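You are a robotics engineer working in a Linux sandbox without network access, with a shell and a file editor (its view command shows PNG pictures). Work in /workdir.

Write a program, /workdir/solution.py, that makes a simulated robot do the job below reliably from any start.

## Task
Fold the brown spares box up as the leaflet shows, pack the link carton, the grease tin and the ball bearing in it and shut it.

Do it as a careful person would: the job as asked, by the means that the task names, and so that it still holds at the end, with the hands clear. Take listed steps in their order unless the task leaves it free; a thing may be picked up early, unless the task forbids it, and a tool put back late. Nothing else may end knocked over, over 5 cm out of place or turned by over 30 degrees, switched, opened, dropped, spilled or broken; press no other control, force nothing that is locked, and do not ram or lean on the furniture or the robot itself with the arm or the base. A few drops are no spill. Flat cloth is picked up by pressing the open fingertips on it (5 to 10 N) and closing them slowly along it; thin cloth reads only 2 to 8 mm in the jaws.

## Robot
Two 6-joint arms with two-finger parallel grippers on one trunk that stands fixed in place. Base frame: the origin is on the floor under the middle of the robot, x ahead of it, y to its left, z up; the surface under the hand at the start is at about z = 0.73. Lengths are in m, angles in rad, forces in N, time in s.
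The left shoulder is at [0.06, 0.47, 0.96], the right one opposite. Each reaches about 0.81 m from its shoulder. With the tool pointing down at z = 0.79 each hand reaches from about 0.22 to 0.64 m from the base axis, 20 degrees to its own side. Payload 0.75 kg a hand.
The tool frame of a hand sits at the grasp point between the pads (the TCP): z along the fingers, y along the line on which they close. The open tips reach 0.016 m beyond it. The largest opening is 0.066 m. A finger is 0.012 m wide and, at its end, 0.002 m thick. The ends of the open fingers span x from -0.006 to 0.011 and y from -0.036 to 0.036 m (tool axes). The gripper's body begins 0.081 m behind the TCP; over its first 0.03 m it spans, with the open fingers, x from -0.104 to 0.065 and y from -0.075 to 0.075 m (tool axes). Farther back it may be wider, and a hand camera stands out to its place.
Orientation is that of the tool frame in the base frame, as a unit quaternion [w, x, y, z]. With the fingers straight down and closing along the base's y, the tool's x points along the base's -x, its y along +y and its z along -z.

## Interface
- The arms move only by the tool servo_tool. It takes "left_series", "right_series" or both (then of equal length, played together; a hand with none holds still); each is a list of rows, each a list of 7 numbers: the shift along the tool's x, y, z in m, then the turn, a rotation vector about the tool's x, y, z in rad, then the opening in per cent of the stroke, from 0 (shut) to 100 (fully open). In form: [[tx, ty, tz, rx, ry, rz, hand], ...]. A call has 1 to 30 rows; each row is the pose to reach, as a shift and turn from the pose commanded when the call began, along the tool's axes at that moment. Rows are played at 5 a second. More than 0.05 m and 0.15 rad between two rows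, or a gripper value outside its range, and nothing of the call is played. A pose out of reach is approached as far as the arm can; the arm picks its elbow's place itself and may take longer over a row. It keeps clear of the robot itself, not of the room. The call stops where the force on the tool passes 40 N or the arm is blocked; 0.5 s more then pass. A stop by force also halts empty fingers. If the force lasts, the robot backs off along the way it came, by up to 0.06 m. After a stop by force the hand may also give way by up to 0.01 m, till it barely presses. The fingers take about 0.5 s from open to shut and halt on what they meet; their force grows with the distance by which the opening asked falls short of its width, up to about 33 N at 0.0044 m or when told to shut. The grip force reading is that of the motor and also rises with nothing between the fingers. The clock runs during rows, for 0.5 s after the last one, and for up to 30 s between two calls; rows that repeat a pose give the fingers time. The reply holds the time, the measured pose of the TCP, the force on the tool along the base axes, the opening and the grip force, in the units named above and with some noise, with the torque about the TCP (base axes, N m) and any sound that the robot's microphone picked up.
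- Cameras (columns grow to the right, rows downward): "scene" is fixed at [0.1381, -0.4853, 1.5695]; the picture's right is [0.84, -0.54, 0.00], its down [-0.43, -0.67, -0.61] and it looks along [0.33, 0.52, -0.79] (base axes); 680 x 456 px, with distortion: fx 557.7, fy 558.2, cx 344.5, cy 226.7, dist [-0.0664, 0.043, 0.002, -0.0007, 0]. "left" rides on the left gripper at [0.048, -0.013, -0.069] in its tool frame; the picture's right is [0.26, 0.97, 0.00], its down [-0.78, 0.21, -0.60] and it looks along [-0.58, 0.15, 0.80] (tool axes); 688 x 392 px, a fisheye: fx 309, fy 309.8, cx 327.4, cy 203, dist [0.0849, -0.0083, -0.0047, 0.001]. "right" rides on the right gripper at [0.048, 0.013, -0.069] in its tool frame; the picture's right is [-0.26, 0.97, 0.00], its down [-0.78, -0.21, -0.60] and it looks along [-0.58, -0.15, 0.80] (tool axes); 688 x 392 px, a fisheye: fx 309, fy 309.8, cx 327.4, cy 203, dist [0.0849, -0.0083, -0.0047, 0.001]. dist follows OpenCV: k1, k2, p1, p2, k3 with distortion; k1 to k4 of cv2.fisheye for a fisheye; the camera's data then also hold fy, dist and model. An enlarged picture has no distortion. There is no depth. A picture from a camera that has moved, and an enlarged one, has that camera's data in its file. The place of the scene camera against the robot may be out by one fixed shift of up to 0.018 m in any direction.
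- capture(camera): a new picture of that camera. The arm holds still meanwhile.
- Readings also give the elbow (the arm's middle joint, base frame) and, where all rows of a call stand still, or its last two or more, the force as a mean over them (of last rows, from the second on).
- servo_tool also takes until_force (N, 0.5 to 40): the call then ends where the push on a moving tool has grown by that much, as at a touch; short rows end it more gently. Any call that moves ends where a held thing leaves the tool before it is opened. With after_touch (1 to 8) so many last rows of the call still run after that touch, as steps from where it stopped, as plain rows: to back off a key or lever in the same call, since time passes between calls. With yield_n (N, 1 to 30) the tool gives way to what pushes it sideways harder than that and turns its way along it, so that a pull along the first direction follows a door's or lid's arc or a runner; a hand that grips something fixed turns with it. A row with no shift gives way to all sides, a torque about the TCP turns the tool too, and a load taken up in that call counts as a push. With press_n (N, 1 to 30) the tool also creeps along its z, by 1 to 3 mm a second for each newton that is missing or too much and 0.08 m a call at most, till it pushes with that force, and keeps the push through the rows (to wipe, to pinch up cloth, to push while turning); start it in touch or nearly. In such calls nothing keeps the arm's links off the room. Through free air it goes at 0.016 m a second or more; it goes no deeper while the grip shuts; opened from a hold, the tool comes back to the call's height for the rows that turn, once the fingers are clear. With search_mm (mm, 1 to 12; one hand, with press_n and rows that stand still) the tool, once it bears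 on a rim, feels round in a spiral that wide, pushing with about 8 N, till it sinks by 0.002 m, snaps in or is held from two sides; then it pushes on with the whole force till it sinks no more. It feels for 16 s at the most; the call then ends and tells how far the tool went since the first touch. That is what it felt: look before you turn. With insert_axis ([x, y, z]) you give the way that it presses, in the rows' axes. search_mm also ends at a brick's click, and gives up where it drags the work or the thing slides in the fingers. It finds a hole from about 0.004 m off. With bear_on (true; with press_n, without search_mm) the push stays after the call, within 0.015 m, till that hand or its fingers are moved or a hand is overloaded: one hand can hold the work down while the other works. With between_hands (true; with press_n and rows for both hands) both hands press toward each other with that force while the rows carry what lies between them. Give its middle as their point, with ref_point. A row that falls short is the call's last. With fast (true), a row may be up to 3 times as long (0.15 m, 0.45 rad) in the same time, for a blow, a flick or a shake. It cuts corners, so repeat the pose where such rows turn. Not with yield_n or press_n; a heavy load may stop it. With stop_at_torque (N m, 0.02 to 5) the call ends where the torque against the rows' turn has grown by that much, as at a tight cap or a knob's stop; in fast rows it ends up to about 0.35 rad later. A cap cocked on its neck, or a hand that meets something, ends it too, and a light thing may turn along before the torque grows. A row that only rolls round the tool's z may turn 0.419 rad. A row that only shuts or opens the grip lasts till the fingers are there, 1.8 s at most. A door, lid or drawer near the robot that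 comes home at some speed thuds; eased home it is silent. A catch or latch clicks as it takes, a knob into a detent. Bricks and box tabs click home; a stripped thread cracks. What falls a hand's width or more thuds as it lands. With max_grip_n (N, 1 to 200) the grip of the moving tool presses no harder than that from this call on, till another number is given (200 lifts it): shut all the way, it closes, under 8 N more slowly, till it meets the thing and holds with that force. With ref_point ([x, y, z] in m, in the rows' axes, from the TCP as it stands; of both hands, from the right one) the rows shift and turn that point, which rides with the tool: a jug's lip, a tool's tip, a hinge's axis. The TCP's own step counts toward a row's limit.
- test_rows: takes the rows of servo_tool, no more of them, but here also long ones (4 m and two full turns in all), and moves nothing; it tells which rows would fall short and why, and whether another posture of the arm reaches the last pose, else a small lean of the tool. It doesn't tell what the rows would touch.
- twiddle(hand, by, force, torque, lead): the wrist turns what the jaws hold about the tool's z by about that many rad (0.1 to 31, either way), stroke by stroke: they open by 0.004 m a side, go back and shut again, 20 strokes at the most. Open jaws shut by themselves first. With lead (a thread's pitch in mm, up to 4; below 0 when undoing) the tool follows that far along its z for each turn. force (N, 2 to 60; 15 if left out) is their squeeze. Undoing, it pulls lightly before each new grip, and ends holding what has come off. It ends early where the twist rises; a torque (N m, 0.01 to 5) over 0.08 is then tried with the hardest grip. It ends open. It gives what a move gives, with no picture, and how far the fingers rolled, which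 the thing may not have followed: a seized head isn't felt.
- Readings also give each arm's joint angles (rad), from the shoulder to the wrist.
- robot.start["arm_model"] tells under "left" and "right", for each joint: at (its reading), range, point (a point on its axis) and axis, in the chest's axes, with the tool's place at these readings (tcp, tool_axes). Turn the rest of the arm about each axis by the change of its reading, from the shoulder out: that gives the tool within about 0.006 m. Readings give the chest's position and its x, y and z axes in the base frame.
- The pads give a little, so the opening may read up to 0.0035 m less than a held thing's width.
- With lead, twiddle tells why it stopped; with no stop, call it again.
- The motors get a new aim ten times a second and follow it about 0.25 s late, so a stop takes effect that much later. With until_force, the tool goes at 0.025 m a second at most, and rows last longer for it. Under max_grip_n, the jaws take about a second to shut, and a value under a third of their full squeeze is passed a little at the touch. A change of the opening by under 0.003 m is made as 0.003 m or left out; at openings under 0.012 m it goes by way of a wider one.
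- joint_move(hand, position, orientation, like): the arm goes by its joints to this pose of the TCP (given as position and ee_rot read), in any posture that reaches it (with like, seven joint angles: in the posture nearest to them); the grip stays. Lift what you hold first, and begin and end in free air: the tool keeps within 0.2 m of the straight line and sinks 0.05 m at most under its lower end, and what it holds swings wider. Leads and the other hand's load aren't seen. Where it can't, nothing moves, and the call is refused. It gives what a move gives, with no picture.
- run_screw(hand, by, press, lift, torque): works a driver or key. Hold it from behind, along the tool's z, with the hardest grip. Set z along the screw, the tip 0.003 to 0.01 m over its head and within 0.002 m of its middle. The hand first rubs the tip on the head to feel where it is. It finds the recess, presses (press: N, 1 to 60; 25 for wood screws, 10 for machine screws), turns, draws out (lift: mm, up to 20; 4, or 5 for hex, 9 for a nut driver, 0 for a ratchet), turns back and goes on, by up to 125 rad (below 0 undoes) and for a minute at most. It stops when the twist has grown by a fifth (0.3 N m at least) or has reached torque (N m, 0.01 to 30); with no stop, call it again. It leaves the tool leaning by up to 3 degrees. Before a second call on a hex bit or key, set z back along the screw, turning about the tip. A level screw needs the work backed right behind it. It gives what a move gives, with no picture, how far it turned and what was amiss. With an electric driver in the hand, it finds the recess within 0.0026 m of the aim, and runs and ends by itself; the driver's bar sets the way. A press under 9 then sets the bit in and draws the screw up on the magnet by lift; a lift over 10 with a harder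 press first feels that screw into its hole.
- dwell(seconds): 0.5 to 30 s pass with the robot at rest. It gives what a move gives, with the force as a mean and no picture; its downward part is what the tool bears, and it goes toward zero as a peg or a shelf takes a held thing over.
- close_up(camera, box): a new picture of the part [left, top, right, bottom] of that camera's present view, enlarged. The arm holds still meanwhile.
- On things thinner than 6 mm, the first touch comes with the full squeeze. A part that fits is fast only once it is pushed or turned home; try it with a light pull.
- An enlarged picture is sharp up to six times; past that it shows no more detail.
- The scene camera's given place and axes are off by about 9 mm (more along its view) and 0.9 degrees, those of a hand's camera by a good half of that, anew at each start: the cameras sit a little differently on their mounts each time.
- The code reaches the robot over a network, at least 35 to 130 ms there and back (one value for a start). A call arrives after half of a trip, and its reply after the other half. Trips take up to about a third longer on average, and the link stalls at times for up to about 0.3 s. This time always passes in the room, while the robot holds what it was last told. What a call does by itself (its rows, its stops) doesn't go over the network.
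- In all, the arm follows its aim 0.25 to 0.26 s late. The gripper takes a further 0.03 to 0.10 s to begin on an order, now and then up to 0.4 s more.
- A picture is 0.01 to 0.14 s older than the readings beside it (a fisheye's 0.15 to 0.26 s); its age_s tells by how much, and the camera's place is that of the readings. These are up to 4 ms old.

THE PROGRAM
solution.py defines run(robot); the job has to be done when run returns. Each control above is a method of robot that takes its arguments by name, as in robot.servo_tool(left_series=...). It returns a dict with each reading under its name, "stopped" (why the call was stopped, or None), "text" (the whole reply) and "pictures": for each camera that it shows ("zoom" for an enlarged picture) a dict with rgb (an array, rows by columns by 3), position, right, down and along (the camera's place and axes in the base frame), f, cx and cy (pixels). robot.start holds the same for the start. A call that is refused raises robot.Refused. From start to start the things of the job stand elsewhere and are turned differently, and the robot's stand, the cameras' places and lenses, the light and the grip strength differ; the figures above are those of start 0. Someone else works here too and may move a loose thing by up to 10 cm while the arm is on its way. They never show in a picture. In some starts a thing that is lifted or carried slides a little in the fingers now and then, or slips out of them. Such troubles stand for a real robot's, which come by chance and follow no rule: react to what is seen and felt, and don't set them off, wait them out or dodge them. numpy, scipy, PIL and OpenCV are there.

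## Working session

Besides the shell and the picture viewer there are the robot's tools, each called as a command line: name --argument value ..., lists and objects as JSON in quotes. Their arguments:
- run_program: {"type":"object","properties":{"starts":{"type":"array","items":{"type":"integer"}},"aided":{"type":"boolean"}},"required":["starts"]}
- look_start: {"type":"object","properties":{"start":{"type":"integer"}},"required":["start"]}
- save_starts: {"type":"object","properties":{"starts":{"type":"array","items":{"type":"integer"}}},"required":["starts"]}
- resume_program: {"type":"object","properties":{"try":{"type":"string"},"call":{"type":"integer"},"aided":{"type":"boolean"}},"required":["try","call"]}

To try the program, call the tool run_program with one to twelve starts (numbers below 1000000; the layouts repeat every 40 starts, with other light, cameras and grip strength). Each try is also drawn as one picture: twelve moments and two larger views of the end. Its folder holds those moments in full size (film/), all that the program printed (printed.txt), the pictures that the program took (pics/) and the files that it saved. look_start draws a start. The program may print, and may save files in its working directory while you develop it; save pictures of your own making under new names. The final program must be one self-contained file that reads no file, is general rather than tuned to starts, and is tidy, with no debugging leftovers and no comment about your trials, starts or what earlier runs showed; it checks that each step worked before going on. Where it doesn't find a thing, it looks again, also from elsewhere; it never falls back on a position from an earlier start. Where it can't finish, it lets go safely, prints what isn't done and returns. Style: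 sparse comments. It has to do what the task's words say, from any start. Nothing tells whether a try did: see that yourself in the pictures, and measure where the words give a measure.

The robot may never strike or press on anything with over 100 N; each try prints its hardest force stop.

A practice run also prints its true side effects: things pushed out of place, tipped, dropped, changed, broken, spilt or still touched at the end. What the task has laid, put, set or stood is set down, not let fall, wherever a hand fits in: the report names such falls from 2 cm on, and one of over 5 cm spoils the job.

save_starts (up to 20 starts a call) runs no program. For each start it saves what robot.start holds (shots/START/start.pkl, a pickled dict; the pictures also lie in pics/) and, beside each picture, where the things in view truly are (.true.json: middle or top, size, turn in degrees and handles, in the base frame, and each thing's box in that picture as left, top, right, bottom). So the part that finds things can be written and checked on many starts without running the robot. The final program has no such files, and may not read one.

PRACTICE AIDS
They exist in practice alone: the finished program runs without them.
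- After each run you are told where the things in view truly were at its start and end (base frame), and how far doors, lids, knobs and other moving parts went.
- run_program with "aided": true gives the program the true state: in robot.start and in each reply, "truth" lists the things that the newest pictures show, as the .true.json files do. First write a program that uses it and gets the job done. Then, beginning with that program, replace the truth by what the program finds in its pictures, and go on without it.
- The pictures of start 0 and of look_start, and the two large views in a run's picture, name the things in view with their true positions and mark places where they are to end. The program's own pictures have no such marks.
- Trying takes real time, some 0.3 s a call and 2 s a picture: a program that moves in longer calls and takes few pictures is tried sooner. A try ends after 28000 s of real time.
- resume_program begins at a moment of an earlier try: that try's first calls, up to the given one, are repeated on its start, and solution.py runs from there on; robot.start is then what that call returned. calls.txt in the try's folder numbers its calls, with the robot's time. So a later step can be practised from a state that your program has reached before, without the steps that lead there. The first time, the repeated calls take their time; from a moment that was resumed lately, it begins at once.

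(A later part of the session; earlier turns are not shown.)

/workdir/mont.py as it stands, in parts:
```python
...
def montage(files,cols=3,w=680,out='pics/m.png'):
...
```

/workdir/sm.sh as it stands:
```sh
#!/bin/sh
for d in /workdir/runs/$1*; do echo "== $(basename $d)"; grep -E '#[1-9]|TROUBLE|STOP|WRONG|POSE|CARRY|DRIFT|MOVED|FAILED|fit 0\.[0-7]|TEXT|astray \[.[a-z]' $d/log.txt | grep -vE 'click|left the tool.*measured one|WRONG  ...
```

run_program --starts '[51,52,53,55,56,57,58,59,61,62]' --aided true

```text
start 51: the program ran to its end; ended at 1575 s after 793 calls; force stops 0; side effects: none; picture: runs/100_start51/film.png
truly, at the start (base frame, m): brown spares box middle [0.38, 0.131, 0.731], turned -12.0 degrees; link carton middle [0.628, -0.182, 0.739], turned 108.0 degrees; brown spares box inside top [0.38, 0.132, 0.733], turned -12.0 degrees; grease tin middle [0.325, -0.216, 0.739], turned 2.0 degrees; ball bearing middle [0.304, -0.124, 0.739], turned -6.0 degrees; brown spares box left side middle [0.275, 0.153, 0.731], turned to -0.0 degrees (shut 90.0, open 0.0); brown spares box front wall middle [0.356, 0.021, 0.731], turned to -0.0 degrees (shut 90.0, open 0.0); brown spares box left front ear middle [0.252, 0.043, 0.731], turned to -0.0 degrees (shut 90.0, open 0.0); brown spares box wall top middle [0.35, -0.006, 0.731], turned to -0.0 degrees (shut 90.0, open 0.0); brown spares box inner wall middle [0.344, -0.034, 0.731], turned to 0.0 degrees (shut 90.0, open 0.0); brown spares box right side middle [0.484, 0.108, 0.731], turned to -0.0 degrees (shut 90.0, open 0.0); brown spares box back wall middle [0.403, 0.24, 0.731], turned to -0.0 degrees (shut 90.0, open 0.0); brown spares box left back ear middle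 [0.299, 0.262, 0.731], turned to 0.0 degrees (shut 90.0, open 0.0); brown spares box right front ear middle [0.46, -0.002, 0.731], turned to -0.0 degrees (shut 90.0, open 0.0); brown spares box right back ear middle [0.507, 0.217, 0.731], turned to 0.0 degrees (shut 90.0, open 0.0); wheel fork middle [0.404, -0.439, 0.751], turned -88.0 degrees
truly, at the end (base frame, m): brown spares box middle [0.408, -0.122, 0.731], turned -2.0 degrees; brown spares box inside top [0.409, -0.12, 0.733], turned -2.0 degrees; wheel fork middle [0.274, -0.511, 0.751], turned -87.0 degrees; wheel fork middle [0.274, -0.437, 0.751], turned -92.0 degrees; wheel fork middle [0.404, -0.509, 0.751], turned -93.0 degrees; polish bottle middle [0.4, 0.668, 0.77], turned -90.0 degrees; wheel fork middle [0.404, -0.439, 0.751], turned -88.0 degrees; felt wheel middle [0.322, 0.704, 0.739], turned 90.0 degrees; compound bar middle [0.405, 0.739, 0.766], turned -98.0 degrees; felt wheel middle [0.322, 0.787, 0.739], turned 90.0 degrees; compound bar middle [0.405, 0.807, 0.766], turned -84.0 degrees; brown spares box wall top middle [0.406, -0.205, 0.782], turned to 89.0 degrees (shut 90.0, open 0.0); brown spares box front wall middle [0.406, -0.208, 0.757], turned to 89.4 degrees (shut 90.0, open 0.0); brown spares box inner wall middle [0.406, -0.201, 0.757], turned to 90.2 degrees (shut 90.0, open 0.0); brown spares box lid flap middle [0.406, -0.197, 0.762], turned to 87.5 degrees (shut 90.0, open 0.0); compound bar middle [0.405, 0.875, 0.766], turned -87.0 degrees
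truly, parts that move: brown spares box left side turns from 90 (shut) to 0 (open) degrees: -0 at the start, -0 to 155.5 on the way, 89.6 at the end; brown spares box front wall turns from 90 (shut) to 0 (open) degrees: -0 at the start, -0.1 to 92 on the way, 89.4 at the end; brown spares box left front ear turns from 90 (shut) to 0 (open) degrees: -0 at the start, -61.1 to 142.9 on the way, 89.6 at the end; brown spares box wall top turns from 90 (shut) to 0 (open) degrees: -0 at the start, -0 to 105 on the way, 89 at the end; brown spares box inner wall turns from 90 (shut) to 0 (open) degrees: 0 at the start, 0 to 103.9 on the way, 90.2 at the end; brown spares box right side turns from 90 (shut) to 0 (open) degrees: -0 at the start, -0 to 159.1 on the way, 89.5 at the end; brown spares box back wall turns from 90 (shut) to 0 (open) degrees: -0 at the start, -0.3 to 90.6 on the way, 87.6 at the end; brown spares box left back ear turns from 90 (shut) to 0 (open) degrees: 0 at the start, -61 to 172 on the way, 91.1 at the end
done 793 1575

start 52: the program ran to its end; ended at 1426 s after 676 calls; force stops 0; side effects: none; picture: runs/100_start52/film.png
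truly, at the start (base frame, m): brown spares box middle [0.421, 0.032, 0.731], turned -1.0 degrees; link carton middle [0.562, -0.223, 0.739], turned -148.0 degrees; brown spares box inside top [0.421, 0.034, 0.733], turned -1.0 degrees; grease tin middle [0.316, -0.218, 0.739], turned 109.0 degrees; ball bearing middle [0.461, -0.201, 0.739], turned -28.0 degrees; brown spares box left side middle [0.314, 0.034, 0.731], turned to 0.0 degrees (shut 90.0, open 0.0); brown spares box left back ear middle [0.316, 0.145, 0.731], turned to 0.0 degrees (shut 90.0, open 0.0); brown spares box back wall middle [0.423, 0.144, 0.731], turned to -0.0 degrees (shut 90.0, open 0.0); brown spares box left front ear middle [0.312, -0.078, 0.731], turned to -0.0 degrees (shut 90.0, open 0.0); brown spares box front wall middle [0.418, -0.08, 0.731], turned to -0.0 degrees (shut 90.0, open 0.0); brown spares box inner wall middle [0.417, -0.136, 0.731], turned to 0.0 degrees (shut 90.0, open 0.0); brown spares box wall top middle [0.418, -0.108, 0.731], turned to -0.0 degrees (shut 90.0, open 0.0); brown spares box right side middle [0.527, 0.03, 0.731], turned to 0.0 degrees (shut 90.0, open 0.0); brown spares box left lid wing middle [0.329, 0.255, 0.731], turned to 0.0 degrees (shut 90.0, open 0.0); brown spares box right back ear middle [0.529, 0.141, 0.731], turned to 0.0 degrees (shut 90.0, open 0.0); brown spares box lid middle [0.425, 0.25, 0.731], turned to 0.0 degrees (shut 90.0, open 0.0)
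truly, at the end (base frame, m): brown spares box inside top [0.407, -0.133, 0.733], turned 0.0 degrees; wheel fork middle [0.274, -0.511, 0.751], turned -87.0 degrees; wheel fork middle [0.274, -0.437, 0.751], turned -92.0 degrees; wheel fork middle [0.404, -0.509, 0.751], turned -93.0 degrees; wheel fork middle [0.404, -0.439, 0.751], turned -88.0 degrees; brown spares box wall top middle [0.407, -0.218, 0.781], turned to 90.6 degrees (shut 90.0, open 0.0); brown spares box front wall middle [0.407, -0.222, 0.757], turned to 89.4 degrees (shut 90.0, open 0.0); brown spares box inner wall middle [0.407, -0.214, 0.757], turned to 88.6 degrees (shut 90.0, open 0.0); brown spares box lid flap middle [0.407, -0.21, 0.759], turned to 86.8 degrees (shut 90.0, open 0.0)
truly, parts that move: brown spares box left side turns from 90 (shut) to 0 (open) degrees: 0 at the start, 0 to 156.6 on the way, 90.2 at the end; brown spares box left back ear turns from 90 (shut) to 0 (open) degrees: 0 at the start, -64.8 to 172 on the way, 90.4 at the end; brown spares box back wall turns from 90 (shut) to 0 (open) degrees: -0 at the start, -0.6 to 90.5 on the way, 87.7 at the end; brown spares box left front ear turns from 90 (shut) to 0 (open) degrees: -0 at the start, -64.8 to 136.9 on the way, 89.6 at the end; brown spares box front wall turns from 90 (shut) to 0 (open) degrees: -0 at the start, -0.1 to 91.8 on the way, 89.4 at the end; brown spares box inner wall turns from 90 (shut) to 0 (open) degrees: 0 at the start, 0 to 105.5 on the way, 88.6 at the end; brown spares box wall top turns from 90 (shut) to 0 (open) degrees: -0 at the start, -0 to 107 on the way, 90.6 at the end; brown spares box right side turns from 90 (shut) to 0 (open) degrees: 0 at the start, 0 to 158.8 on the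 way, 89.9 at the end
done 676 1426

start 53: the program ran to its end; ended at 1540 s after 768 calls; force stops 0; side effects: none; picture: runs/100_start53/film.png
truly, at the start (base frame, m): brown spares box middle [0.457, 0.18, 0.731], turned 6.0 degrees; link carton middle [0.621, -0.173, 0.739], turned 59.0 degrees; brown spares box inside top [0.457, 0.182, 0.733], turned 6.0 degrees; grease tin middle [0.496, -0.088, 0.739], turned 47.0 degrees; ball bearing middle [0.36, -0.125, 0.739], turned 38.0 degrees; brown spares box left side middle [0.351, 0.17, 0.731], turned to 0.0 degrees (shut 90.0, open 0.0); brown spares box left back ear middle [0.34, 0.28, 0.731], turned to 0.0 degrees (shut 90.0, open 0.0); brown spares box left front ear middle [0.362, 0.058, 0.731], turned to -0.0 degrees (shut 90.0, open 0.0); brown spares box back wall middle [0.446, 0.291, 0.731], turned to -0.0 degrees (shut 90.0, open 0.0); brown spares box front wall middle [0.468, 0.069, 0.731], turned to -0.0 degrees (shut 90.0, open 0.0); brown spares box wall top middle [0.471, 0.041, 0.731], turned to -0.0 degrees (shut 90.0, open 0.0); brown spares box right side middle [0.563, 0.191, 0.731], turned to 0.0 degrees (shut 90.0, open 0.0); brown spares box inner wall middle [0.474, 0.013, 0.731], turned to 0.0 degrees (shut 90.0, open 0.0); brown spares box right back ear middle [0.552, 0.302, 0.731], turned to 0.0 degrees (shut 90.0, open 0.0); brown spares box left lid wing middle [0.339, 0.391, 0.731], turned to 0.0 degrees (shut 90.0, open 0.0); brown spares box lid middle [0.435, 0.397, 0.731], turned to 0.0 degrees (shut 90.0, open 0.0)
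truly, at the end (base frame, m): brown spares box middle [0.421, -0.135, 0.731], turned 0.0 degrees; brown spares box inside top [0.421, -0.133, 0.733], turned 0.0 degrees; wheel fork middle [0.324, -0.461, 0.751], turned -87.0 degrees; wheel fork middle [0.324, -0.387, 0.751], turned -92.0 degrees; wheel fork middle [0.454, -0.458, 0.751], turned -93.0 degrees; wheel fork middle [0.454, -0.389, 0.751], turned -88.0 degrees; polish bottle middle [0.45, 0.718, 0.77], turned -90.0 degrees; felt wheel middle [0.372, 0.754, 0.739], turned 90.0 degrees; compound bar middle [0.455, 0.789, 0.766], turned -98.0 degrees; brown spares box wall top middle [0.421, -0.219, 0.782], turned to 85.3 degrees (shut 90.0, open 0.0); brown spares box front wall middle [0.421, -0.222, 0.757], turned to 89.4 degrees (shut 90.0, open 0.0); brown spares box inner wall middle [0.421, -0.215, 0.757], turned to 93.9 degrees (shut 90.0, open 0.0); felt wheel middle [0.372, 0.837, 0.739], turned 90.0 degrees; brown spares box lid flap middle [0.421, -0.211, 0.76], turned to 88.9 degrees (shut 90.0, open 0.0); compound bar middle [0.455, 0.857, 0.766], turned -84.0 degrees
truly, parts that move: brown spares box left side turns from 90 (shut) to 0 (open) degrees: 0 at the start, 0 to 156.4 on the way, 89.2 at the end; brown spares box left back ear turns from 90 (shut) to 0 (open) degrees: 0 at the start, -64.1 to 172 on the way, 90 at the end; brown spares box left front ear turns from 90 (shut) to 0 (open) degrees: -0 at the start, -64.1 to 141.4 on the way, 89.6 at the end; brown spares box back wall turns from 90 (shut) to 0 (open) degrees: -0 at the start, -0.3 to 90.5 on the way, 89 at the end; brown spares box front wall turns from 90 (shut) to 0 (open) degrees: -0 at the start, -0.1 to 92.3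 on the way, 89.4 at the end; brown spares box wall top turns from 90 (shut) to 0 (open) degrees: -0 at the start, -0 to 102.1 on the way, 85.3 at the end; brown spares box right side turns from 90 (shut) to 0 (open) degrees: 0 at the start, 0 to 159 on the way, 89.6 at the end; brown spares box inner wall turns from 90 (shut) to 0 (open) degrees: 0 at the start, 0 to 115.1 on the way, 93.9 at the end
done 768 1540

start 55: the program ran to its end; ended at 1602 s after 780 calls; force stops 0; side effects: none; picture: runs/100_start55/film.png
truly, at the start (base frame, m): brown spares box middle [0.462, 0.041, 0.731], turned 5.0 degrees; link carton middle [0.39, -0.193, 0.739], turned -11.0 degrees; brown spares box inside top [0.461, 0.043, 0.733], turned 5.0 degrees; grease tin middle [0.653, -0.146, 0.739], turned 95.0 degrees; ball bearing middle [0.564, -0.171, 0.739], turned -18.0 degrees; brown spares box left side middle [0.355, 0.032, 0.731], turned to 0.0 degrees (shut 90.0, open 0.0); brown spares box left back ear middle [0.346, 0.143, 0.731], turned to 0.0 degrees (shut 90.0, open 0.0); brown spares box back wall middle [0.452, 0.153, 0.731], turned to -0.0 degrees (shut 90.0, open 0.0); wheel fork middle [0.454, -0.439, 0.751], turned -88.0 degrees; brown spares box inner wall middle [0.476, -0.126, 0.731], turned to 0.0 degrees (shut 90.0, open 0.0); wheel fork middle [0.324, -0.437, 0.751], turned -92.0 degrees; brown spares box left lid wing middle [0.347, 0.254, 0.731], turned to 0.0 degrees (shut 90.0, open 0.0); brown spares box left front ear middle [0.365, -0.08, 0.731], turned to -0.0 degrees (shut 90.0, open 0.0); brown spares box wall top middle [0.473, -0.099, 0.731], turned to -0.0 degrees (shut 90.0, open 0.0); brown spares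 box lid middle [0.443, 0.259, 0.731], turned to 0.0 degrees (shut 90.0, open 0.0); brown spares box front wall middle [0.471, -0.07, 0.731], turned to -0.0 degrees (shut 90.0, open 0.0)
truly, at the end (base frame, m): brown spares box middle [0.406, -0.133, 0.731], turned -1.0 degrees; brown spares box inside top [0.406, -0.132, 0.733], turned -1.0 degrees; wheel fork middle [0.324, -0.511, 0.751], turned -87.0 degrees; wheel fork middle [0.324, -0.437, 0.751], turned -92.0 degrees; wheel fork middle [0.454, -0.509, 0.751], turned -93.0 degrees; wheel fork middle [0.454, -0.439, 0.751], turned -88.0 degrees; brown spares box wall top middle [0.404, -0.217, 0.781], turned to 91.4 degrees (shut 90.0, open 0.0); brown spares box front wall middle [0.404, -0.22, 0.757], turned to 89.4 degrees (shut 90.0, open 0.0); brown spares box lid flap middle [0.404, -0.209, 0.764], turned to 87.9 degrees (shut 90.0, open 0.0)
truly, parts that move: brown spares box left side turns from 90 (shut) to 0 (open) degrees: 0 at the start, 0 to 154.1 on the way, 90.4 at the end; brown spares box left back ear turns from 90 (shut) to 0 (open) degrees: 0 at the start, -56.5 to 172 on the way, 90.1 at the end; brown spares box back wall turns from 90 (shut) to 0 (open) degrees: -0 at the start, -0.1 to 90.5 on the way, 87.5 at the end; brown spares box inner wall turns from 90 (shut) to 0 (open) degrees: 0 at the start, 0 to 108 on the way, 87.8 at the end; brown spares box left lid wing turns from 90 (shut) to 0 (open) degrees: 0 at the start, 0 to 172 on the way, 95 at the end; brown spares box left front ear turns from 90 (shut) to 0 (open) degrees: -0 at the start, -56.5 to 138.9 on the way, 89.6 at the end; brown spares box wall top turns from 90 (shut) to 0 (open) degrees: -0 at the start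, -0 to 108.9 on the way, 91.4 at the end; brown spares box lid turns from 90 (shut) to 0 (open) degrees: 0 at the start, -1.1 to 92 on the way, 91.6 at the end
done 780 1602

start 56: the program ran to its end; ended at 140 s after 89 calls; force stops 0; side effects: none; picture: runs/100_start56/film.png
truly, at the start (base frame, m): brown spares box middle [0.376, 0.067, 0.731], turned 18.0 degrees; link carton middle [0.596, -0.121, 0.739], turned -14.0 degrees; brown spares box inside top [0.376, 0.068, 0.733], turned 18.0 degrees; grease tin middle [0.319, -0.192, 0.739], turned 149.0 degrees; ball bearing middle [0.546, -0.204, 0.739], turned -64.0 degrees; brown spares box inner wall middle [0.429, -0.093, 0.731], turned to -0.0 degrees (shut 90.0, open 0.0); brown spares box left front ear middle [0.311, -0.073, 0.731], turned to -0.0 degrees (shut 90.0, open 0.0); wheel fork middle [0.404, -0.389, 0.751], turned -88.0 degrees; brown spares box wall top middle [0.42, -0.066, 0.731], turned to -0.0 degrees (shut 90.0, open 0.0); wheel fork middle [0.274, -0.387, 0.751], turned -92.0 degrees; brown spares box front wall middle [0.411, -0.039, 0.731], turned to -0.0 degrees (shut 90.0, open 0.0); wheel fork middle [0.404, -0.458, 0.751], turned -93.0 degrees; brown spares box left side middle [0.275, 0.033, 0.731], turned to -0.0 degrees (shut 90.0, open 0.0); wheel fork middle [0.274, -0.461, 0.751], turned -87.0 degrees; brown spares box left back ear middle [0.24, 0.139, 0.731], turned to 0.0 degrees (shut 90.0, open 0.0); brown spares box back wall middle [0.341, 0.173, 0.731], turned to -0.0 degrees (shut 90.0, open 0.0)
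truly, at the end (base frame, m): brown spares box middle [0.376, 0.067, 0.731], turned 18.0 degrees; link carton middle [0.54, -0.232, 0.739], turned -13.0 degrees; brown spares box inside top [0.376, 0.068, 0.733], turned 18.0 degrees; grease tin middle [0.305, -0.234, 0.739], turned 150.0 degrees; ball bearing middle [0.419, -0.232, 0.739], turned -63.0 degrees; brown spares box inner wall middle [0.429, -0.093, 0.731], turned to -0.0 degrees (shut 90.0, open 0.0); wheel fork middle [0.404, -0.389, 0.751], turned -88.0 degrees; brown spares box wall top middle [0.42, -0.066, 0.731], turned to -0.0 degrees (shut 90.0, open 0.0); brown spares box front wall middle [0.411, -0.039, 0.731], turned to -0.0 degrees (shut 90.0, open 0.0); brown spares box left front ear middle [0.311, -0.073, 0.731], turned to -0.0 degrees (shut 90.0, open 0.0); wheel fork middle [0.274, -0.387, 0.751], turned -92.0 degrees; brown spares box lid flap middle [0.276, 0.371, 0.731], turned to 0.0 degrees (shut 90.0, open 0.0); wheel fork middle [0.404, -0.458, 0.751], turned -93.0 degrees; brown spares box right front ear middle [0.513, -0.007, 0.731], turned to -0.0 degrees (shut 90.0, open 0.0); polish bottle middle [0.4, 0.718, 0.77], turned -90.0 degrees; wheel fork middle [0.274, -0.461, 0.751], turned -87.0 degrees
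truly, parts that move: brown spares box inner wall turns from 90 (shut) to 0 (open) degrees: -0 at the start, -0 to -0 on the way, -0 at the end; brown spares box left front ear turns from 90 (shut) to 0 (open) degrees: -0 at the start, -0 to -0 on the way, -0 at the end; brown spares box wall top turns from 90 (shut) to 0 (open) degrees: -0 at the start, -0 to -0 on the way, -0 at the end; brown spares box front wall turns from 90 (shut) to 0 (open) degrees: -0 at the start, -0 to -0 on the way, -0 at the end; brown spares box left side turns from 90 (shut) to 0 (open) degrees: -0 at the start, -0 to -0 on the way, -0 at the end; brown spares box left back ear turns from 90 (shut) to 0 (open) degrees: 0 at the start, 0 to 0 on the way, 0 at the end; brown spares box back wall turns from 90 (shut) to 0 (open) degrees: -0 at the start, -0 to -0 on the way, -0 at the end; brown spares box lid flap turns from 90 (shut) to 0 (open) degrees: 0 at the start, 0 to 0 on the way, 0 at the end
FAILED begin the right hand cannot reach [0.359 0.026 0.92 ]

start 57: the program ran to its end; ended at 193 s after 108 calls; force stops 0; side effects: none; picture: runs/100_start57/film.png
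truly, at the start (base frame, m): brown spares box middle [0.445, 0.188, 0.732], turned 2.0 degrees; link carton middle [0.303, -0.053, 0.739], turned 79.0 degrees; brown spares box inside top [0.445, 0.19, 0.733], turned 2.0 degrees; grease tin middle [0.349, -0.168, 0.739], turned -124.0 degrees; ball bearing middle [0.469, -0.109, 0.739], turned 172.0 degrees; brown spares box left side middle [0.339, 0.184, 0.732], turned to 0.0 degrees (shut 90.0, open 0.0); brown spares box left back ear middle [0.335, 0.295, 0.732], turned to 0.0 degrees (shut 90.0, open 0.0); brown spares box inner wall middle [0.451, 0.02, 0.731], turned to 0.0 degrees (shut 90.0, open 0.0); brown spares box back wall middle [0.441, 0.3, 0.732], turned to -0.0 degrees (shut 90.0, open 0.0); brown spares box wall top middle [0.45, 0.048, 0.731], turned to 0.0 degrees (shut 90.0, open 0.0); brown spares box left front ear middle [0.343, 0.072, 0.731], turned to 0.0 degrees (shut 90.0, open 0.0); wheel fork middle [0.404, -0.389, 0.751], turned -88.0 degrees; brown spares box front wall middle [0.449, 0.076, 0.731], turned to 0.0 degrees (shut 90.0, open 0.0); brown spares box left lid wing middle [0.341, 0.406, 0.731], turned to 0.0 degrees (shut 90.0, open 0.0); wheel fork middle [0.274, -0.387, 0.751], turned -92.0 degrees; brown spares box right side middle [0.552, 0.192, 0.732], turned to -0.0 degrees (shut 90.0, open 0.0)
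truly, at the end (base frame, m): brown spares box middle [0.445, 0.188, 0.732], turned 2.0 degrees; link carton middle [0.303, -0.053, 0.739], turned 79.0 degrees; brown spares box inside top [0.445, 0.19, 0.733], turned 2.0 degrees; grease tin middle [0.349, -0.168, 0.739], turned -124.0 degrees; ball bearing middle [0.469, -0.109, 0.739], turned 172.0 degrees; wheel fork middle [0.274, -0.461, 0.751], turned -87.0 degrees; wheel fork middle [0.274, -0.387, 0.751], turned -92.0 degrees; brown spares box left lid wing middle [0.341, 0.406, 0.731], turned to 0.0 degrees (shut 90.0, open 0.0); wheel fork middle [0.404, -0.459, 0.751], turned -93.0 degrees; brown spares box lid flap middle [0.434, 0.508, 0.731], turned to 0.0 degrees (shut 90.0, open 0.0); wheel fork middle [0.404, -0.389, 0.751], turned -88.0 degrees; polish bottle middle [0.4, 0.718, 0.77], turned -90.0 degrees; brown spares box lid middle [0.438, 0.406, 0.731], turned to 0.0 degrees (shut 90.0, open 0.0); felt wheel middle [0.322, 0.754, 0.739], turned 90.0 degrees; brown spares box left back ear middle [0.335, 0.295, 0.732], turned to 0.0 degrees (shut 90.0, open 0.0); compound bar middle [0.405, 0.789, 0.766], turned -98.0 degrees
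truly, parts that move: brown spares box left side turns from 90 (shut) to 0 (open) degrees: 0 at the start, 0 to 0 on the way, 0 at the end; brown spares box left back ear turns from 90 (shut) to 0 (open) degrees: 0 at the start, 0 to 0 on the way, 0 at the end; brown spares box inner wall turns from 90 (shut) to 0 (open) degrees: 0 at the start, 0 to 0 on the way, 0 at the end; brown spares box back wall turns from 90 (shut) to 0 (open) degrees: -0 at the start, -0 to -0 on the way, -0 at the end; brown spares box wall top turns from 90 (shut) to 0 (open) degrees: 0 at the start, 0 to 0 on the way, 0 at the end; brown spares box left front ear turns from 90 (shut) to 0 (open) degrees: 0 at the start, 0 to 0 on the way, 0 at the end; brown spares box front wall turns from 90 (shut) to 0 (open) degrees: 0 at the start, 0 to 0 on the way, 0 at the end; brown spares box left lid wing turns from 90 (shut) to 0 (open) degrees: 0 at the start, 0 to 0 on the way, 0 at the end
FAILED begin the views of the blank do not agree

start 58: the program ran to its end; ended at 1436 s after 714 calls; force stops 0; side effects: none; picture: runs/100_start58/film.png
truly, at the start (base frame, m): brown spares box middle [0.366, 0.147, 0.731], turned -10.0 degrees; link carton middle [0.454, -0.145, 0.739], turned 63.0 degrees; brown spares box inside top [0.366, 0.149, 0.733], turned -10.0 degrees; grease tin middle [0.568, -0.135, 0.739], turned -21.0 degrees; ball bearing middle [0.345, -0.091, 0.739], turned -4.0 degrees; brown spares box back wall middle [0.386, 0.257, 0.731], turned to -0.0 degrees (shut 90.0, open 0.0); brown spares box left side middle [0.261, 0.166, 0.731], turned to -0.0 degrees (shut 90.0, open 0.0); brown spares box right side middle [0.471, 0.128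, 0.731], turned to -0.0 degrees (shut 90.0, open 0.0); brown spares box left back ear middle [0.281, 0.276, 0.731], turned to 0.0 degrees (shut 90.0, open 0.0); brown spares box right back ear middle [0.491, 0.238, 0.731], turned to 0.0 degrees (shut 90.0, open 0.0); brown spares box front wall middle [0.346, 0.037, 0.731], turned to -0.0 degrees (shut 90.0, open 0.0); brown spares box inner wall middle [0.336, -0.018, 0.731], turned to 0.0 degrees (shut 90.0, open 0.0); brown spares box wall top middle [0.341, 0.009, 0.731], turned to -0.0 degrees (shut 90.0, open 0.0); brown spares box lid middle [0.405, 0.362, 0.731], turned to 0.0 degrees (shut 90.0, open 0.0); brown spares box left front ear middle [0.241, 0.055, 0.731], turned to -0.0 degrees (shut 90.0, open 0.0); brown spares box right front ear middle [0.451, 0.018, 0.731], turned to -0.0 degrees (shut 90.0, open 0.0)
truly, at the end (base frame, m): brown spares box middle [0.411, -0.13, 0.731], turned -2.0 degrees; wheel fork middle [0.274, -0.461, 0.751], turned -87.0 degrees; wheel fork middle [0.274, -0.387, 0.751], turned -92.0 degrees; wheel fork middle [0.404, -0.459, 0.751], turned -93.0 degrees; wheel fork middle [0.404, -0.389, 0.751], turned -88.0 degrees; brown spares box wall top middle [0.408, -0.214, 0.782], turned to 81.8 degrees (shut 90.0, open 0.0); brown spares box front wall middle [0.408, -0.217, 0.757], turned to 89.5 degrees (shut 90.0, open 0.0); brown spares box lid flap middle [0.408, -0.205, 0.768], turned to 89.0 degrees (shut 90.0, open 0.0); brown spares box inner wall middle [0.408, -0.21, 0.758], turned to 97.3 degrees (shut 90.0, open 0.0); skate leaflet middle [0.629, -0.71, 0.863], turned -90.0 degrees
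truly, parts that move: brown spares box back wall turns from 90 (shut) to 0 (open) degrees: -0 at the start, -0.6 to 90.6 on the way, 87.4 at the end; brown spares box left side turns from 90 (shut) to 0 (open) degrees: -0 at the start, -0 to 157 on the way, 89.2 at the end; brown spares box right side turns from 90 (shut) to 0 (open) degrees: -0 at the start, -0 to 158.6 on the way, 89.3 at the end; brown spares box left back ear turns from 90 (shut) to 0 (open) degrees: 0 at the start, -65.9 to 172 on the way, 90.3 at the end; brown spares box right back ear turns from 90 (shut) to 0 (open) degrees: 0 at the start, -70.9 to 172 on the way, 90.2 at the end; brown spares box front wall turns from 90 (shut) to 0 (open) degrees: -0 at the start, -0.1 to 92.4 on the way, 89.5 at the end; brown spares box inner wall turns from 90 (shut) to 0 (open) degrees: 0 at the start, 0 to 113.2 on the way, 97.3 at the end; brown spares box wall top turns from 90 (shut) to 0 (open) degrees: -0 at the start, -0 to 101.3 on the way, 81.8 at the end
done 714 1436

start 59: the program ran to its end; ended at 1538 s after 742 calls; force stops 0; side effects: none; picture: runs/100_start59/film.png
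truly, at the start (base frame, m): brown spares box middle [0.44, 0.049, 0.731], turned 1.0 degrees; link carton middle [0.622, -0.242, 0.739], turned -66.0 degrees; brown spares box inside top [0.44, 0.05, 0.733], turned 1.0 degrees; grease tin middle [0.35, -0.236, 0.739], turned 11.0 degrees; ball bearing middle [0.291, -0.151, 0.739], turned -122.0 degrees; wheel fork middle [0.274, -0.487, 0.751], turned -92.0 degrees; wheel fork middle [0.404, -0.489, 0.751], turned -88.0 degrees; brown spares box inner wall middle [0.443, -0.119, 0.731], turned to 0.0 degrees (shut 90.0, open 0.0); brown spares box left side middle [0.334, 0.047, 0.731], turned to 0.0 degrees (shut 90.0, open 0.0); brown spares box left front ear middle [0.336, -0.066, 0.731], turned to -0.0 degrees (shut 90.0, open 0.0); brown spares box wall top middle [0.443, -0.092, 0.731], turned to -0.0 degrees (shut 90.0, open 0.0); brown spares box left back ear middle [0.332, 0.158, 0.731], turned to 0.0 degrees (shut 90.0, open 0.0); brown spares box front wall middle [0.442, -0.063, 0.731], turned to -0.0 degrees (shut 90.0, open 0.0); wheel fork middle [0.274, -0.561, 0.751], turned -87.0 degrees; wheel fork middle [0.404, -0.559, 0.751], turned -93.0 degrees; brown spares box back wall middle [0.439, 0.16, 0.731], turned to -0.0 degrees (shut 90.0, open 0.0)
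truly, at the end (base frame, m): brown spares box middle [0.415, -0.138, 0.731], turned 0.0 degrees; brown spares box inside top [0.415, -0.137, 0.733], turned 0.0 degrees; wheel fork middle [0.274, -0.487, 0.751], turned -92.0 degrees; wheel fork middle [0.274, -0.561, 0.751], turned -87.0 degrees; polish bottle middle [0.4, 0.618, 0.77], turned -90.0 degrees; wheel fork middle [0.404, -0.489, 0.751], turned -88.0 degrees; wheel fork middle [0.404, -0.559, 0.751], turned -93.0 degrees; brown spares box wall top middle [0.416, -0.222, 0.782], turned to 88.0 degrees (shut 90.0, open 0.0); brown spares box front wall middle [0.416, -0.225, 0.757], turned to 89.4 degrees (shut 90.0, open 0.0); brown spares box inner wall middle [0.416, -0.218, 0.757], turned to 91.2 degrees (shut 90.0, open 0.0); brown spares box lid flap middle [0.416, -0.213, 0.76], turned to 87.1 degrees (shut 90.0, open 0.0)
truly, parts that move: brown spares box inner wall turns from 90 (shut) to 0 (open) degrees: 0 at the start, 0 to 110.7 on the way, 91.2 at the end; brown spares box left side turns from 90 (shut) to 0 (open) degrees: 0 at the start, 0 to 158.1 on the way, 89.5 at the end; brown spares box left front ear turns from 90 (shut) to 0 (open) degrees: -0 at the start, -69.4 to 138.5 on the way, 89.6 at the end; brown spares box wall top turns from 90 (shut) to 0 (open) degrees: -0 at the start, -0 to 105.1 on the way, 88 at the end; brown spares box left back ear turns from 90 (shut) to 0 (open) degrees: 0 at the start, -69.4 to 172 on the way, 90.1 at the end; brown spares box front wall turns from 90 (shut) to 0 (open) degrees: -0 at the start, -0.1 to 92.1 on the way, 89.4 at the end; brown spares box back wall turns from 90 (shut) to 0 (open) degrees: -0 at the start, -0.2 to 90.5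 on the way, 87.6 at the end; brown spares box lid flap turns from 90 (shut) to 0 (open) degrees: 0 at the start, 0 to 123.8 on the way, 87.1 at the end
done 742 1538

start 61: the program ran to its end; ended at 1674 s after 812 calls; force stops 0; side effects: none; picture: runs/100_start61/film.png
truly, at the start (base frame, m): brown spares box middle [0.38, 0.119, 0.731], turned 9.0 degrees; link carton middle [0.505, -0.207, 0.739], turned -66.0 degrees; brown spares box inside top [0.379, 0.121, 0.733], turned 9.0 degrees; grease tin middle [0.3, -0.25, 0.739], turned -96.0 degrees; ball bearing middle [0.381, -0.171, 0.739], turned -30.0 degrees; brown spares box left side middle [0.274, 0.103, 0.731], turned to 0.0 degrees (shut 90.0, open 0.0); brown spares box front wall middle [0.397, 0.009, 0.731], turned to -0.0 degrees (shut 90.0, open 0.0); brown spares box left front ear middle [0.291, -0.008, 0.731], turned to -0.0 degrees (shut 90.0, open 0.0); brown spares box wall top middle [0.401, -0.019, 0.731], turned to -0.0 degrees (shut 90.0, open 0.0); brown spares box back wall middle [0.363, 0.23, 0.731], turned to -0.0 degrees (shut 90.0, open 0.0); brown spares box inner wall middle [0.405, -0.047, 0.731], turned to -0.0 degrees (shut 90.0, open 0.0); brown spares box right side middle [0.485, 0.136, 0.731], turned to -0.0 degrees (shut 90.0, open 0.0); brown spares box left back ear middle [0.257, 0.213, 0.731], turned to 0.0 degrees (shut 90.0, open 0.0); brown spares box right front ear middle [0.502, 0.024, 0.731], turned to -0.0 degrees (shut 90.0, open 0.0); brown spares box right back ear middle [0.468, 0.246, 0.731], turned to 0.0 degrees (shut 90.0, open 0.0); box leaflet middle [0.652, 0.131, 0.873], turned -87.0 degrees
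truly, at the end (base frame, m): brown spares box middle [0.411, -0.13, 0.731], turned 0.0 degrees; brown spares box inside top [0.411, -0.128, 0.733], turned 0.0 degrees; wheel fork middle [0.274, -0.511, 0.751], turned -87.0 degrees; wheel fork middle [0.274, -0.437, 0.751], turned -92.0 degrees; wheel fork middle [0.404, -0.508, 0.751], turned -93.0 degrees; polish bottle middle [0.4, 0.668, 0.77], turned -90.0 degrees; wheel fork middle [0.404, -0.439, 0.751], turned -88.0 degrees; felt wheel middle [0.322, 0.704, 0.739], turned 90.0 degrees; compound bar middle [0.405, 0.739, 0.766], turned -98.0 degrees; felt wheel middle [0.322, 0.787, 0.739], turned 90.0 degrees; compound bar middle [0.405, 0.807, 0.766], turned -84.0 degrees; brown spares box wall top middle [0.41, -0.213, 0.782], turned to 88.9 degrees (shut 90.0, open 0.0); brown spares box front wall middle [0.41, -0.217, 0.757], turned to 89.4 degrees (shut 90.0, open 0.0); brown spares box inner wall middle [0.41, -0.21, 0.757], turned to 90.2 degrees (shut 90.0, open 0.0); brown spares box lid flap middle [0.41, -0.205, 0.761], turned to 87.4 degrees (shut 90.0, open 0.0)
truly, parts that move: brown spares box left side turns from 90 (shut) to 0 (open) degrees: 0 at the start, 0 to 157.7 on the way, 89.4 at the end; brown spares box front wall turns from 90 (shut) to 0 (open) degrees: -0 at the start, -0.1 to 92.3 on the way, 89.4 at the end; brown spares box left front ear turns from 90 (shut) to 0 (open) degrees: -0 at the start, -68 to 138.7 on the way, 89.6 at the end; brown spares box wall top turns from 90 (shut) to 0 (open) degrees: -0 at the start, -0 to 104 on the way, 88.9 at the end; brown spares box back wall turns from 90 (shut) to 0 (open) degrees: -0 at the start, -1 to 90.6 on the way,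 87.6 at the end; brown spares box inner wall turns from 90 (shut) to 0 (open) degrees: -0 at the start, -0 to 109.6 on the way, 90.2 at the end; brown spares box right side turns from 90 (shut) to 0 (open) degrees: -0 at the start, -0 to 159 on the way, 89.4 at the end; brown spares box left back ear turns from 90 (shut) to 0 (open) degrees: 0 at the start, -68 to 172 on the way, 91.1 at the end
done 812 1674

start 62: the program ran to its end; ended at 1389 s after 680 calls; force stops 0; side effects: none; picture: runs/100_start62/film.png
truly, at the start (base frame, m): brown spares box middle [0.408, 0.07, 0.731], turned 16.0 degrees; link carton middle [0.49, -0.236, 0.739], turned -163.0 degrees; brown spares box inside top [0.408, 0.072, 0.733], turned 16.0 degrees; grease tin middle [0.46, -0.315, 0.739], turned 168.0 degrees; ball bearing middle [0.315, -0.229, 0.739], turned 155.0 degrees; brown spares box left side middle [0.306, 0.041, 0.731], turned to 0.0 degrees (shut 90.0, open 0.0); brown spares box left back ear middle [0.275, 0.148, 0.731], turned to 0.0 degrees (shut 90.0, open 0.0); brown spares box back wall middle [0.378, 0.178, 0.731], turned to -0.0 degrees (shut 90.0, open 0.0); wheel fork middle [0.404, -0.489, 0.751], turned -88.0 degrees; brown spares box left front ear middle [0.337, -0.067, 0.731], turned to -0.0 degrees (shut 90.0, open 0.0); brown spares box front wall middle [0.439, -0.037, 0.731], turned to -0.0 degrees (shut 90.0, open 0.0); brown spares box right side middle [0.511, 0.1, 0.731], turned to -0.0 degrees (shut 90.0, open 0.0); wheel fork middle [0.274, -0.487, 0.751], turned -92.0 degrees; brown spares box right back ear middle [0.48, 0.206, 0.731], turned to 0.0 degrees (shut 90.0, open 0.0); brown spares box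 wall top middle [0.447, -0.065, 0.731], turned to -0.0 degrees (shut 90.0, open 0.0); brown spares box left lid wing middle [0.255, 0.256, 0.731], turned to 0.0 degrees (shut 90.0, open 0.0)
truly, at the end (base frame, m): brown spares box middle [0.41, -0.14, 0.731], turned 0.0 degrees; brown spares box inside top [0.41, -0.138, 0.733], turned 0.0 degrees; wheel fork middle [0.274, -0.487, 0.751], turned -92.0 degrees; wheel fork middle [0.274, -0.561, 0.751], turned -87.0 degrees; wheel fork middle [0.404, -0.559, 0.751], turned -93.0 degrees; wheel fork middle [0.404, -0.489, 0.751], turned -88.0 degrees; brown spares box wall top middle [0.409, -0.223, 0.782], turned to 89.8 degrees (shut 90.0, open 0.0); brown spares box front wall middle [0.409, -0.227, 0.757], turned to 89.4 degrees (shut 90.0, open 0.0); brown spares box lid flap middle [0.409, -0.215, 0.763], turned to 87.9 degrees (shut 90.0, open 0.0); brown spares box inner wall middle [0.409, -0.22, 0.757], turned to 89.4 degrees (shut 90.0, open 0.0)
truly, parts that move: brown spares box left side turns from 90 (shut) to 0 (open) degrees: 0 at the start, 0 to 156 on the way, 89.5 at the end; brown spares box left back ear turns from 90 (shut) to 0 (open) degrees: 0 at the start, -62.8 to 172 on the way, 89.9 at the end; brown spares box back wall turns from 90 (shut) to 0 (open) degrees: -0 at the start, -0.3 to 90.5 on the way, 87.5 at the end; brown spares box left front ear turns from 90 (shut) to 0 (open) degrees: -0 at the start, -62.8 to 140 on the way, 89.6 at the end; brown spares box front wall turns from 90 (shut) to 0 (open) degrees: -0 at the start, -0.1 to 92.3 on the way, 89.4 at the end; brown spares box right side turns from 90 (shut) to 0 (open) degrees: -0 at the start, -0 to 158.5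 on the way, 89.7 at the end; brown spares box right back ear turns from 90 (shut) to 0 (open) degrees: 0 at the start, -70.5 to 172 on the way, 89.9 at the end; brown spares box wall top turns from 90 (shut) to 0 (open) degrees: -0 at the start, -0 to 111.5 on the way, 89.8 at the end
done 680 1389
```

```bash
cd /workdir; ./sm.sh 100 120 | grep -v 'WRONG\|POSE\|STOP'
```

```text
== 100_start51
[70 114s] MOVED? link carton from [ 0.623 -0.19 ] true [0.579, -0.149, 0.739]
[605 1171s] slide the box to its place #1
== 100_start52
[88 154s] slide the box to its place #1
== 100_start53
[111 193s] slide the box to its place #1
[326 673s] set the sides upright #1
[577 1140s] slide the box to its place #1
== 100_start55
[114 204s] slide the box to its place #1
[572 1160s] slide the box to its place #1
[631 1282s] prise up the wing+ #1
== 100_start56
[89 140s] FAILED begin: the right hand cannot reach [0.359 0.026 0.92 ]
== 100_start57
[108 193s] FAILED begin: the views of the blank do not agree
== 100_start58
== 100_start59
[113 189s] slide the box to its place #1
== 100_start61
[335 716s] prise up the bend #1
== 100_start62
[74 138s] slide the box to its place #1
```

```bash
cd /workdir; cut -c1-150 runs/100_start56/log.txt; cat runs/100_start57/log.txt | cut -c1-200; ls runs/100_start57/v0*.png | head -20 | xargs -n1 basename | tr '\n' ' '; python3 - <<'E'
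import glob
from mont import montage
fs=sorted(glob.glob('runs/100_start57/v0*.png'))[:17]
montage(fs[1:17],4,350)
E
```

```text
[42 75s] edges [ 0.252 -0.268] views [('r', 221, 7.7), ('r', 166, 5.4), ('r', 131, 6.4)]
[46 77s] rake ball bearing [ 0.543 -0.208] [ 0.42 -0.23]
[53 88s]     shove miss [ 1. -1.] F [5.6 2.6 3.4]
[56 92s] rake link carton [ 0.593 -0.124] [ 0.53 -0.23]
[64 104s]     shove miss [-1.  3.] F [3.9 2.6 2.3]
[67 108s] rake grease tin [ 0.316 -0.195] [ 0.3  -0.23]
[74 118s]     shove miss [-0.  1.] F [2.  3.1 4.6]
[89 140s] FAILED begin: the right hand cannot reach [0.359 0.026 0.92 ]
[108 193s] FAILED begin: the views of the blank do not agree
v0004_scene.png v0006_left.png v0008_left.png v0010_left.png v0012_left.png v0014_left.png v0016_left.png v0018_left.png v0020_left.png v0023_right.png v0025_right.png v0027_right.png v0029_right.png v0031_right.png v0033_right.png v0035_right.png v0037_right.png v0039_scene.png v0041_left.png v0043_left.png 
```

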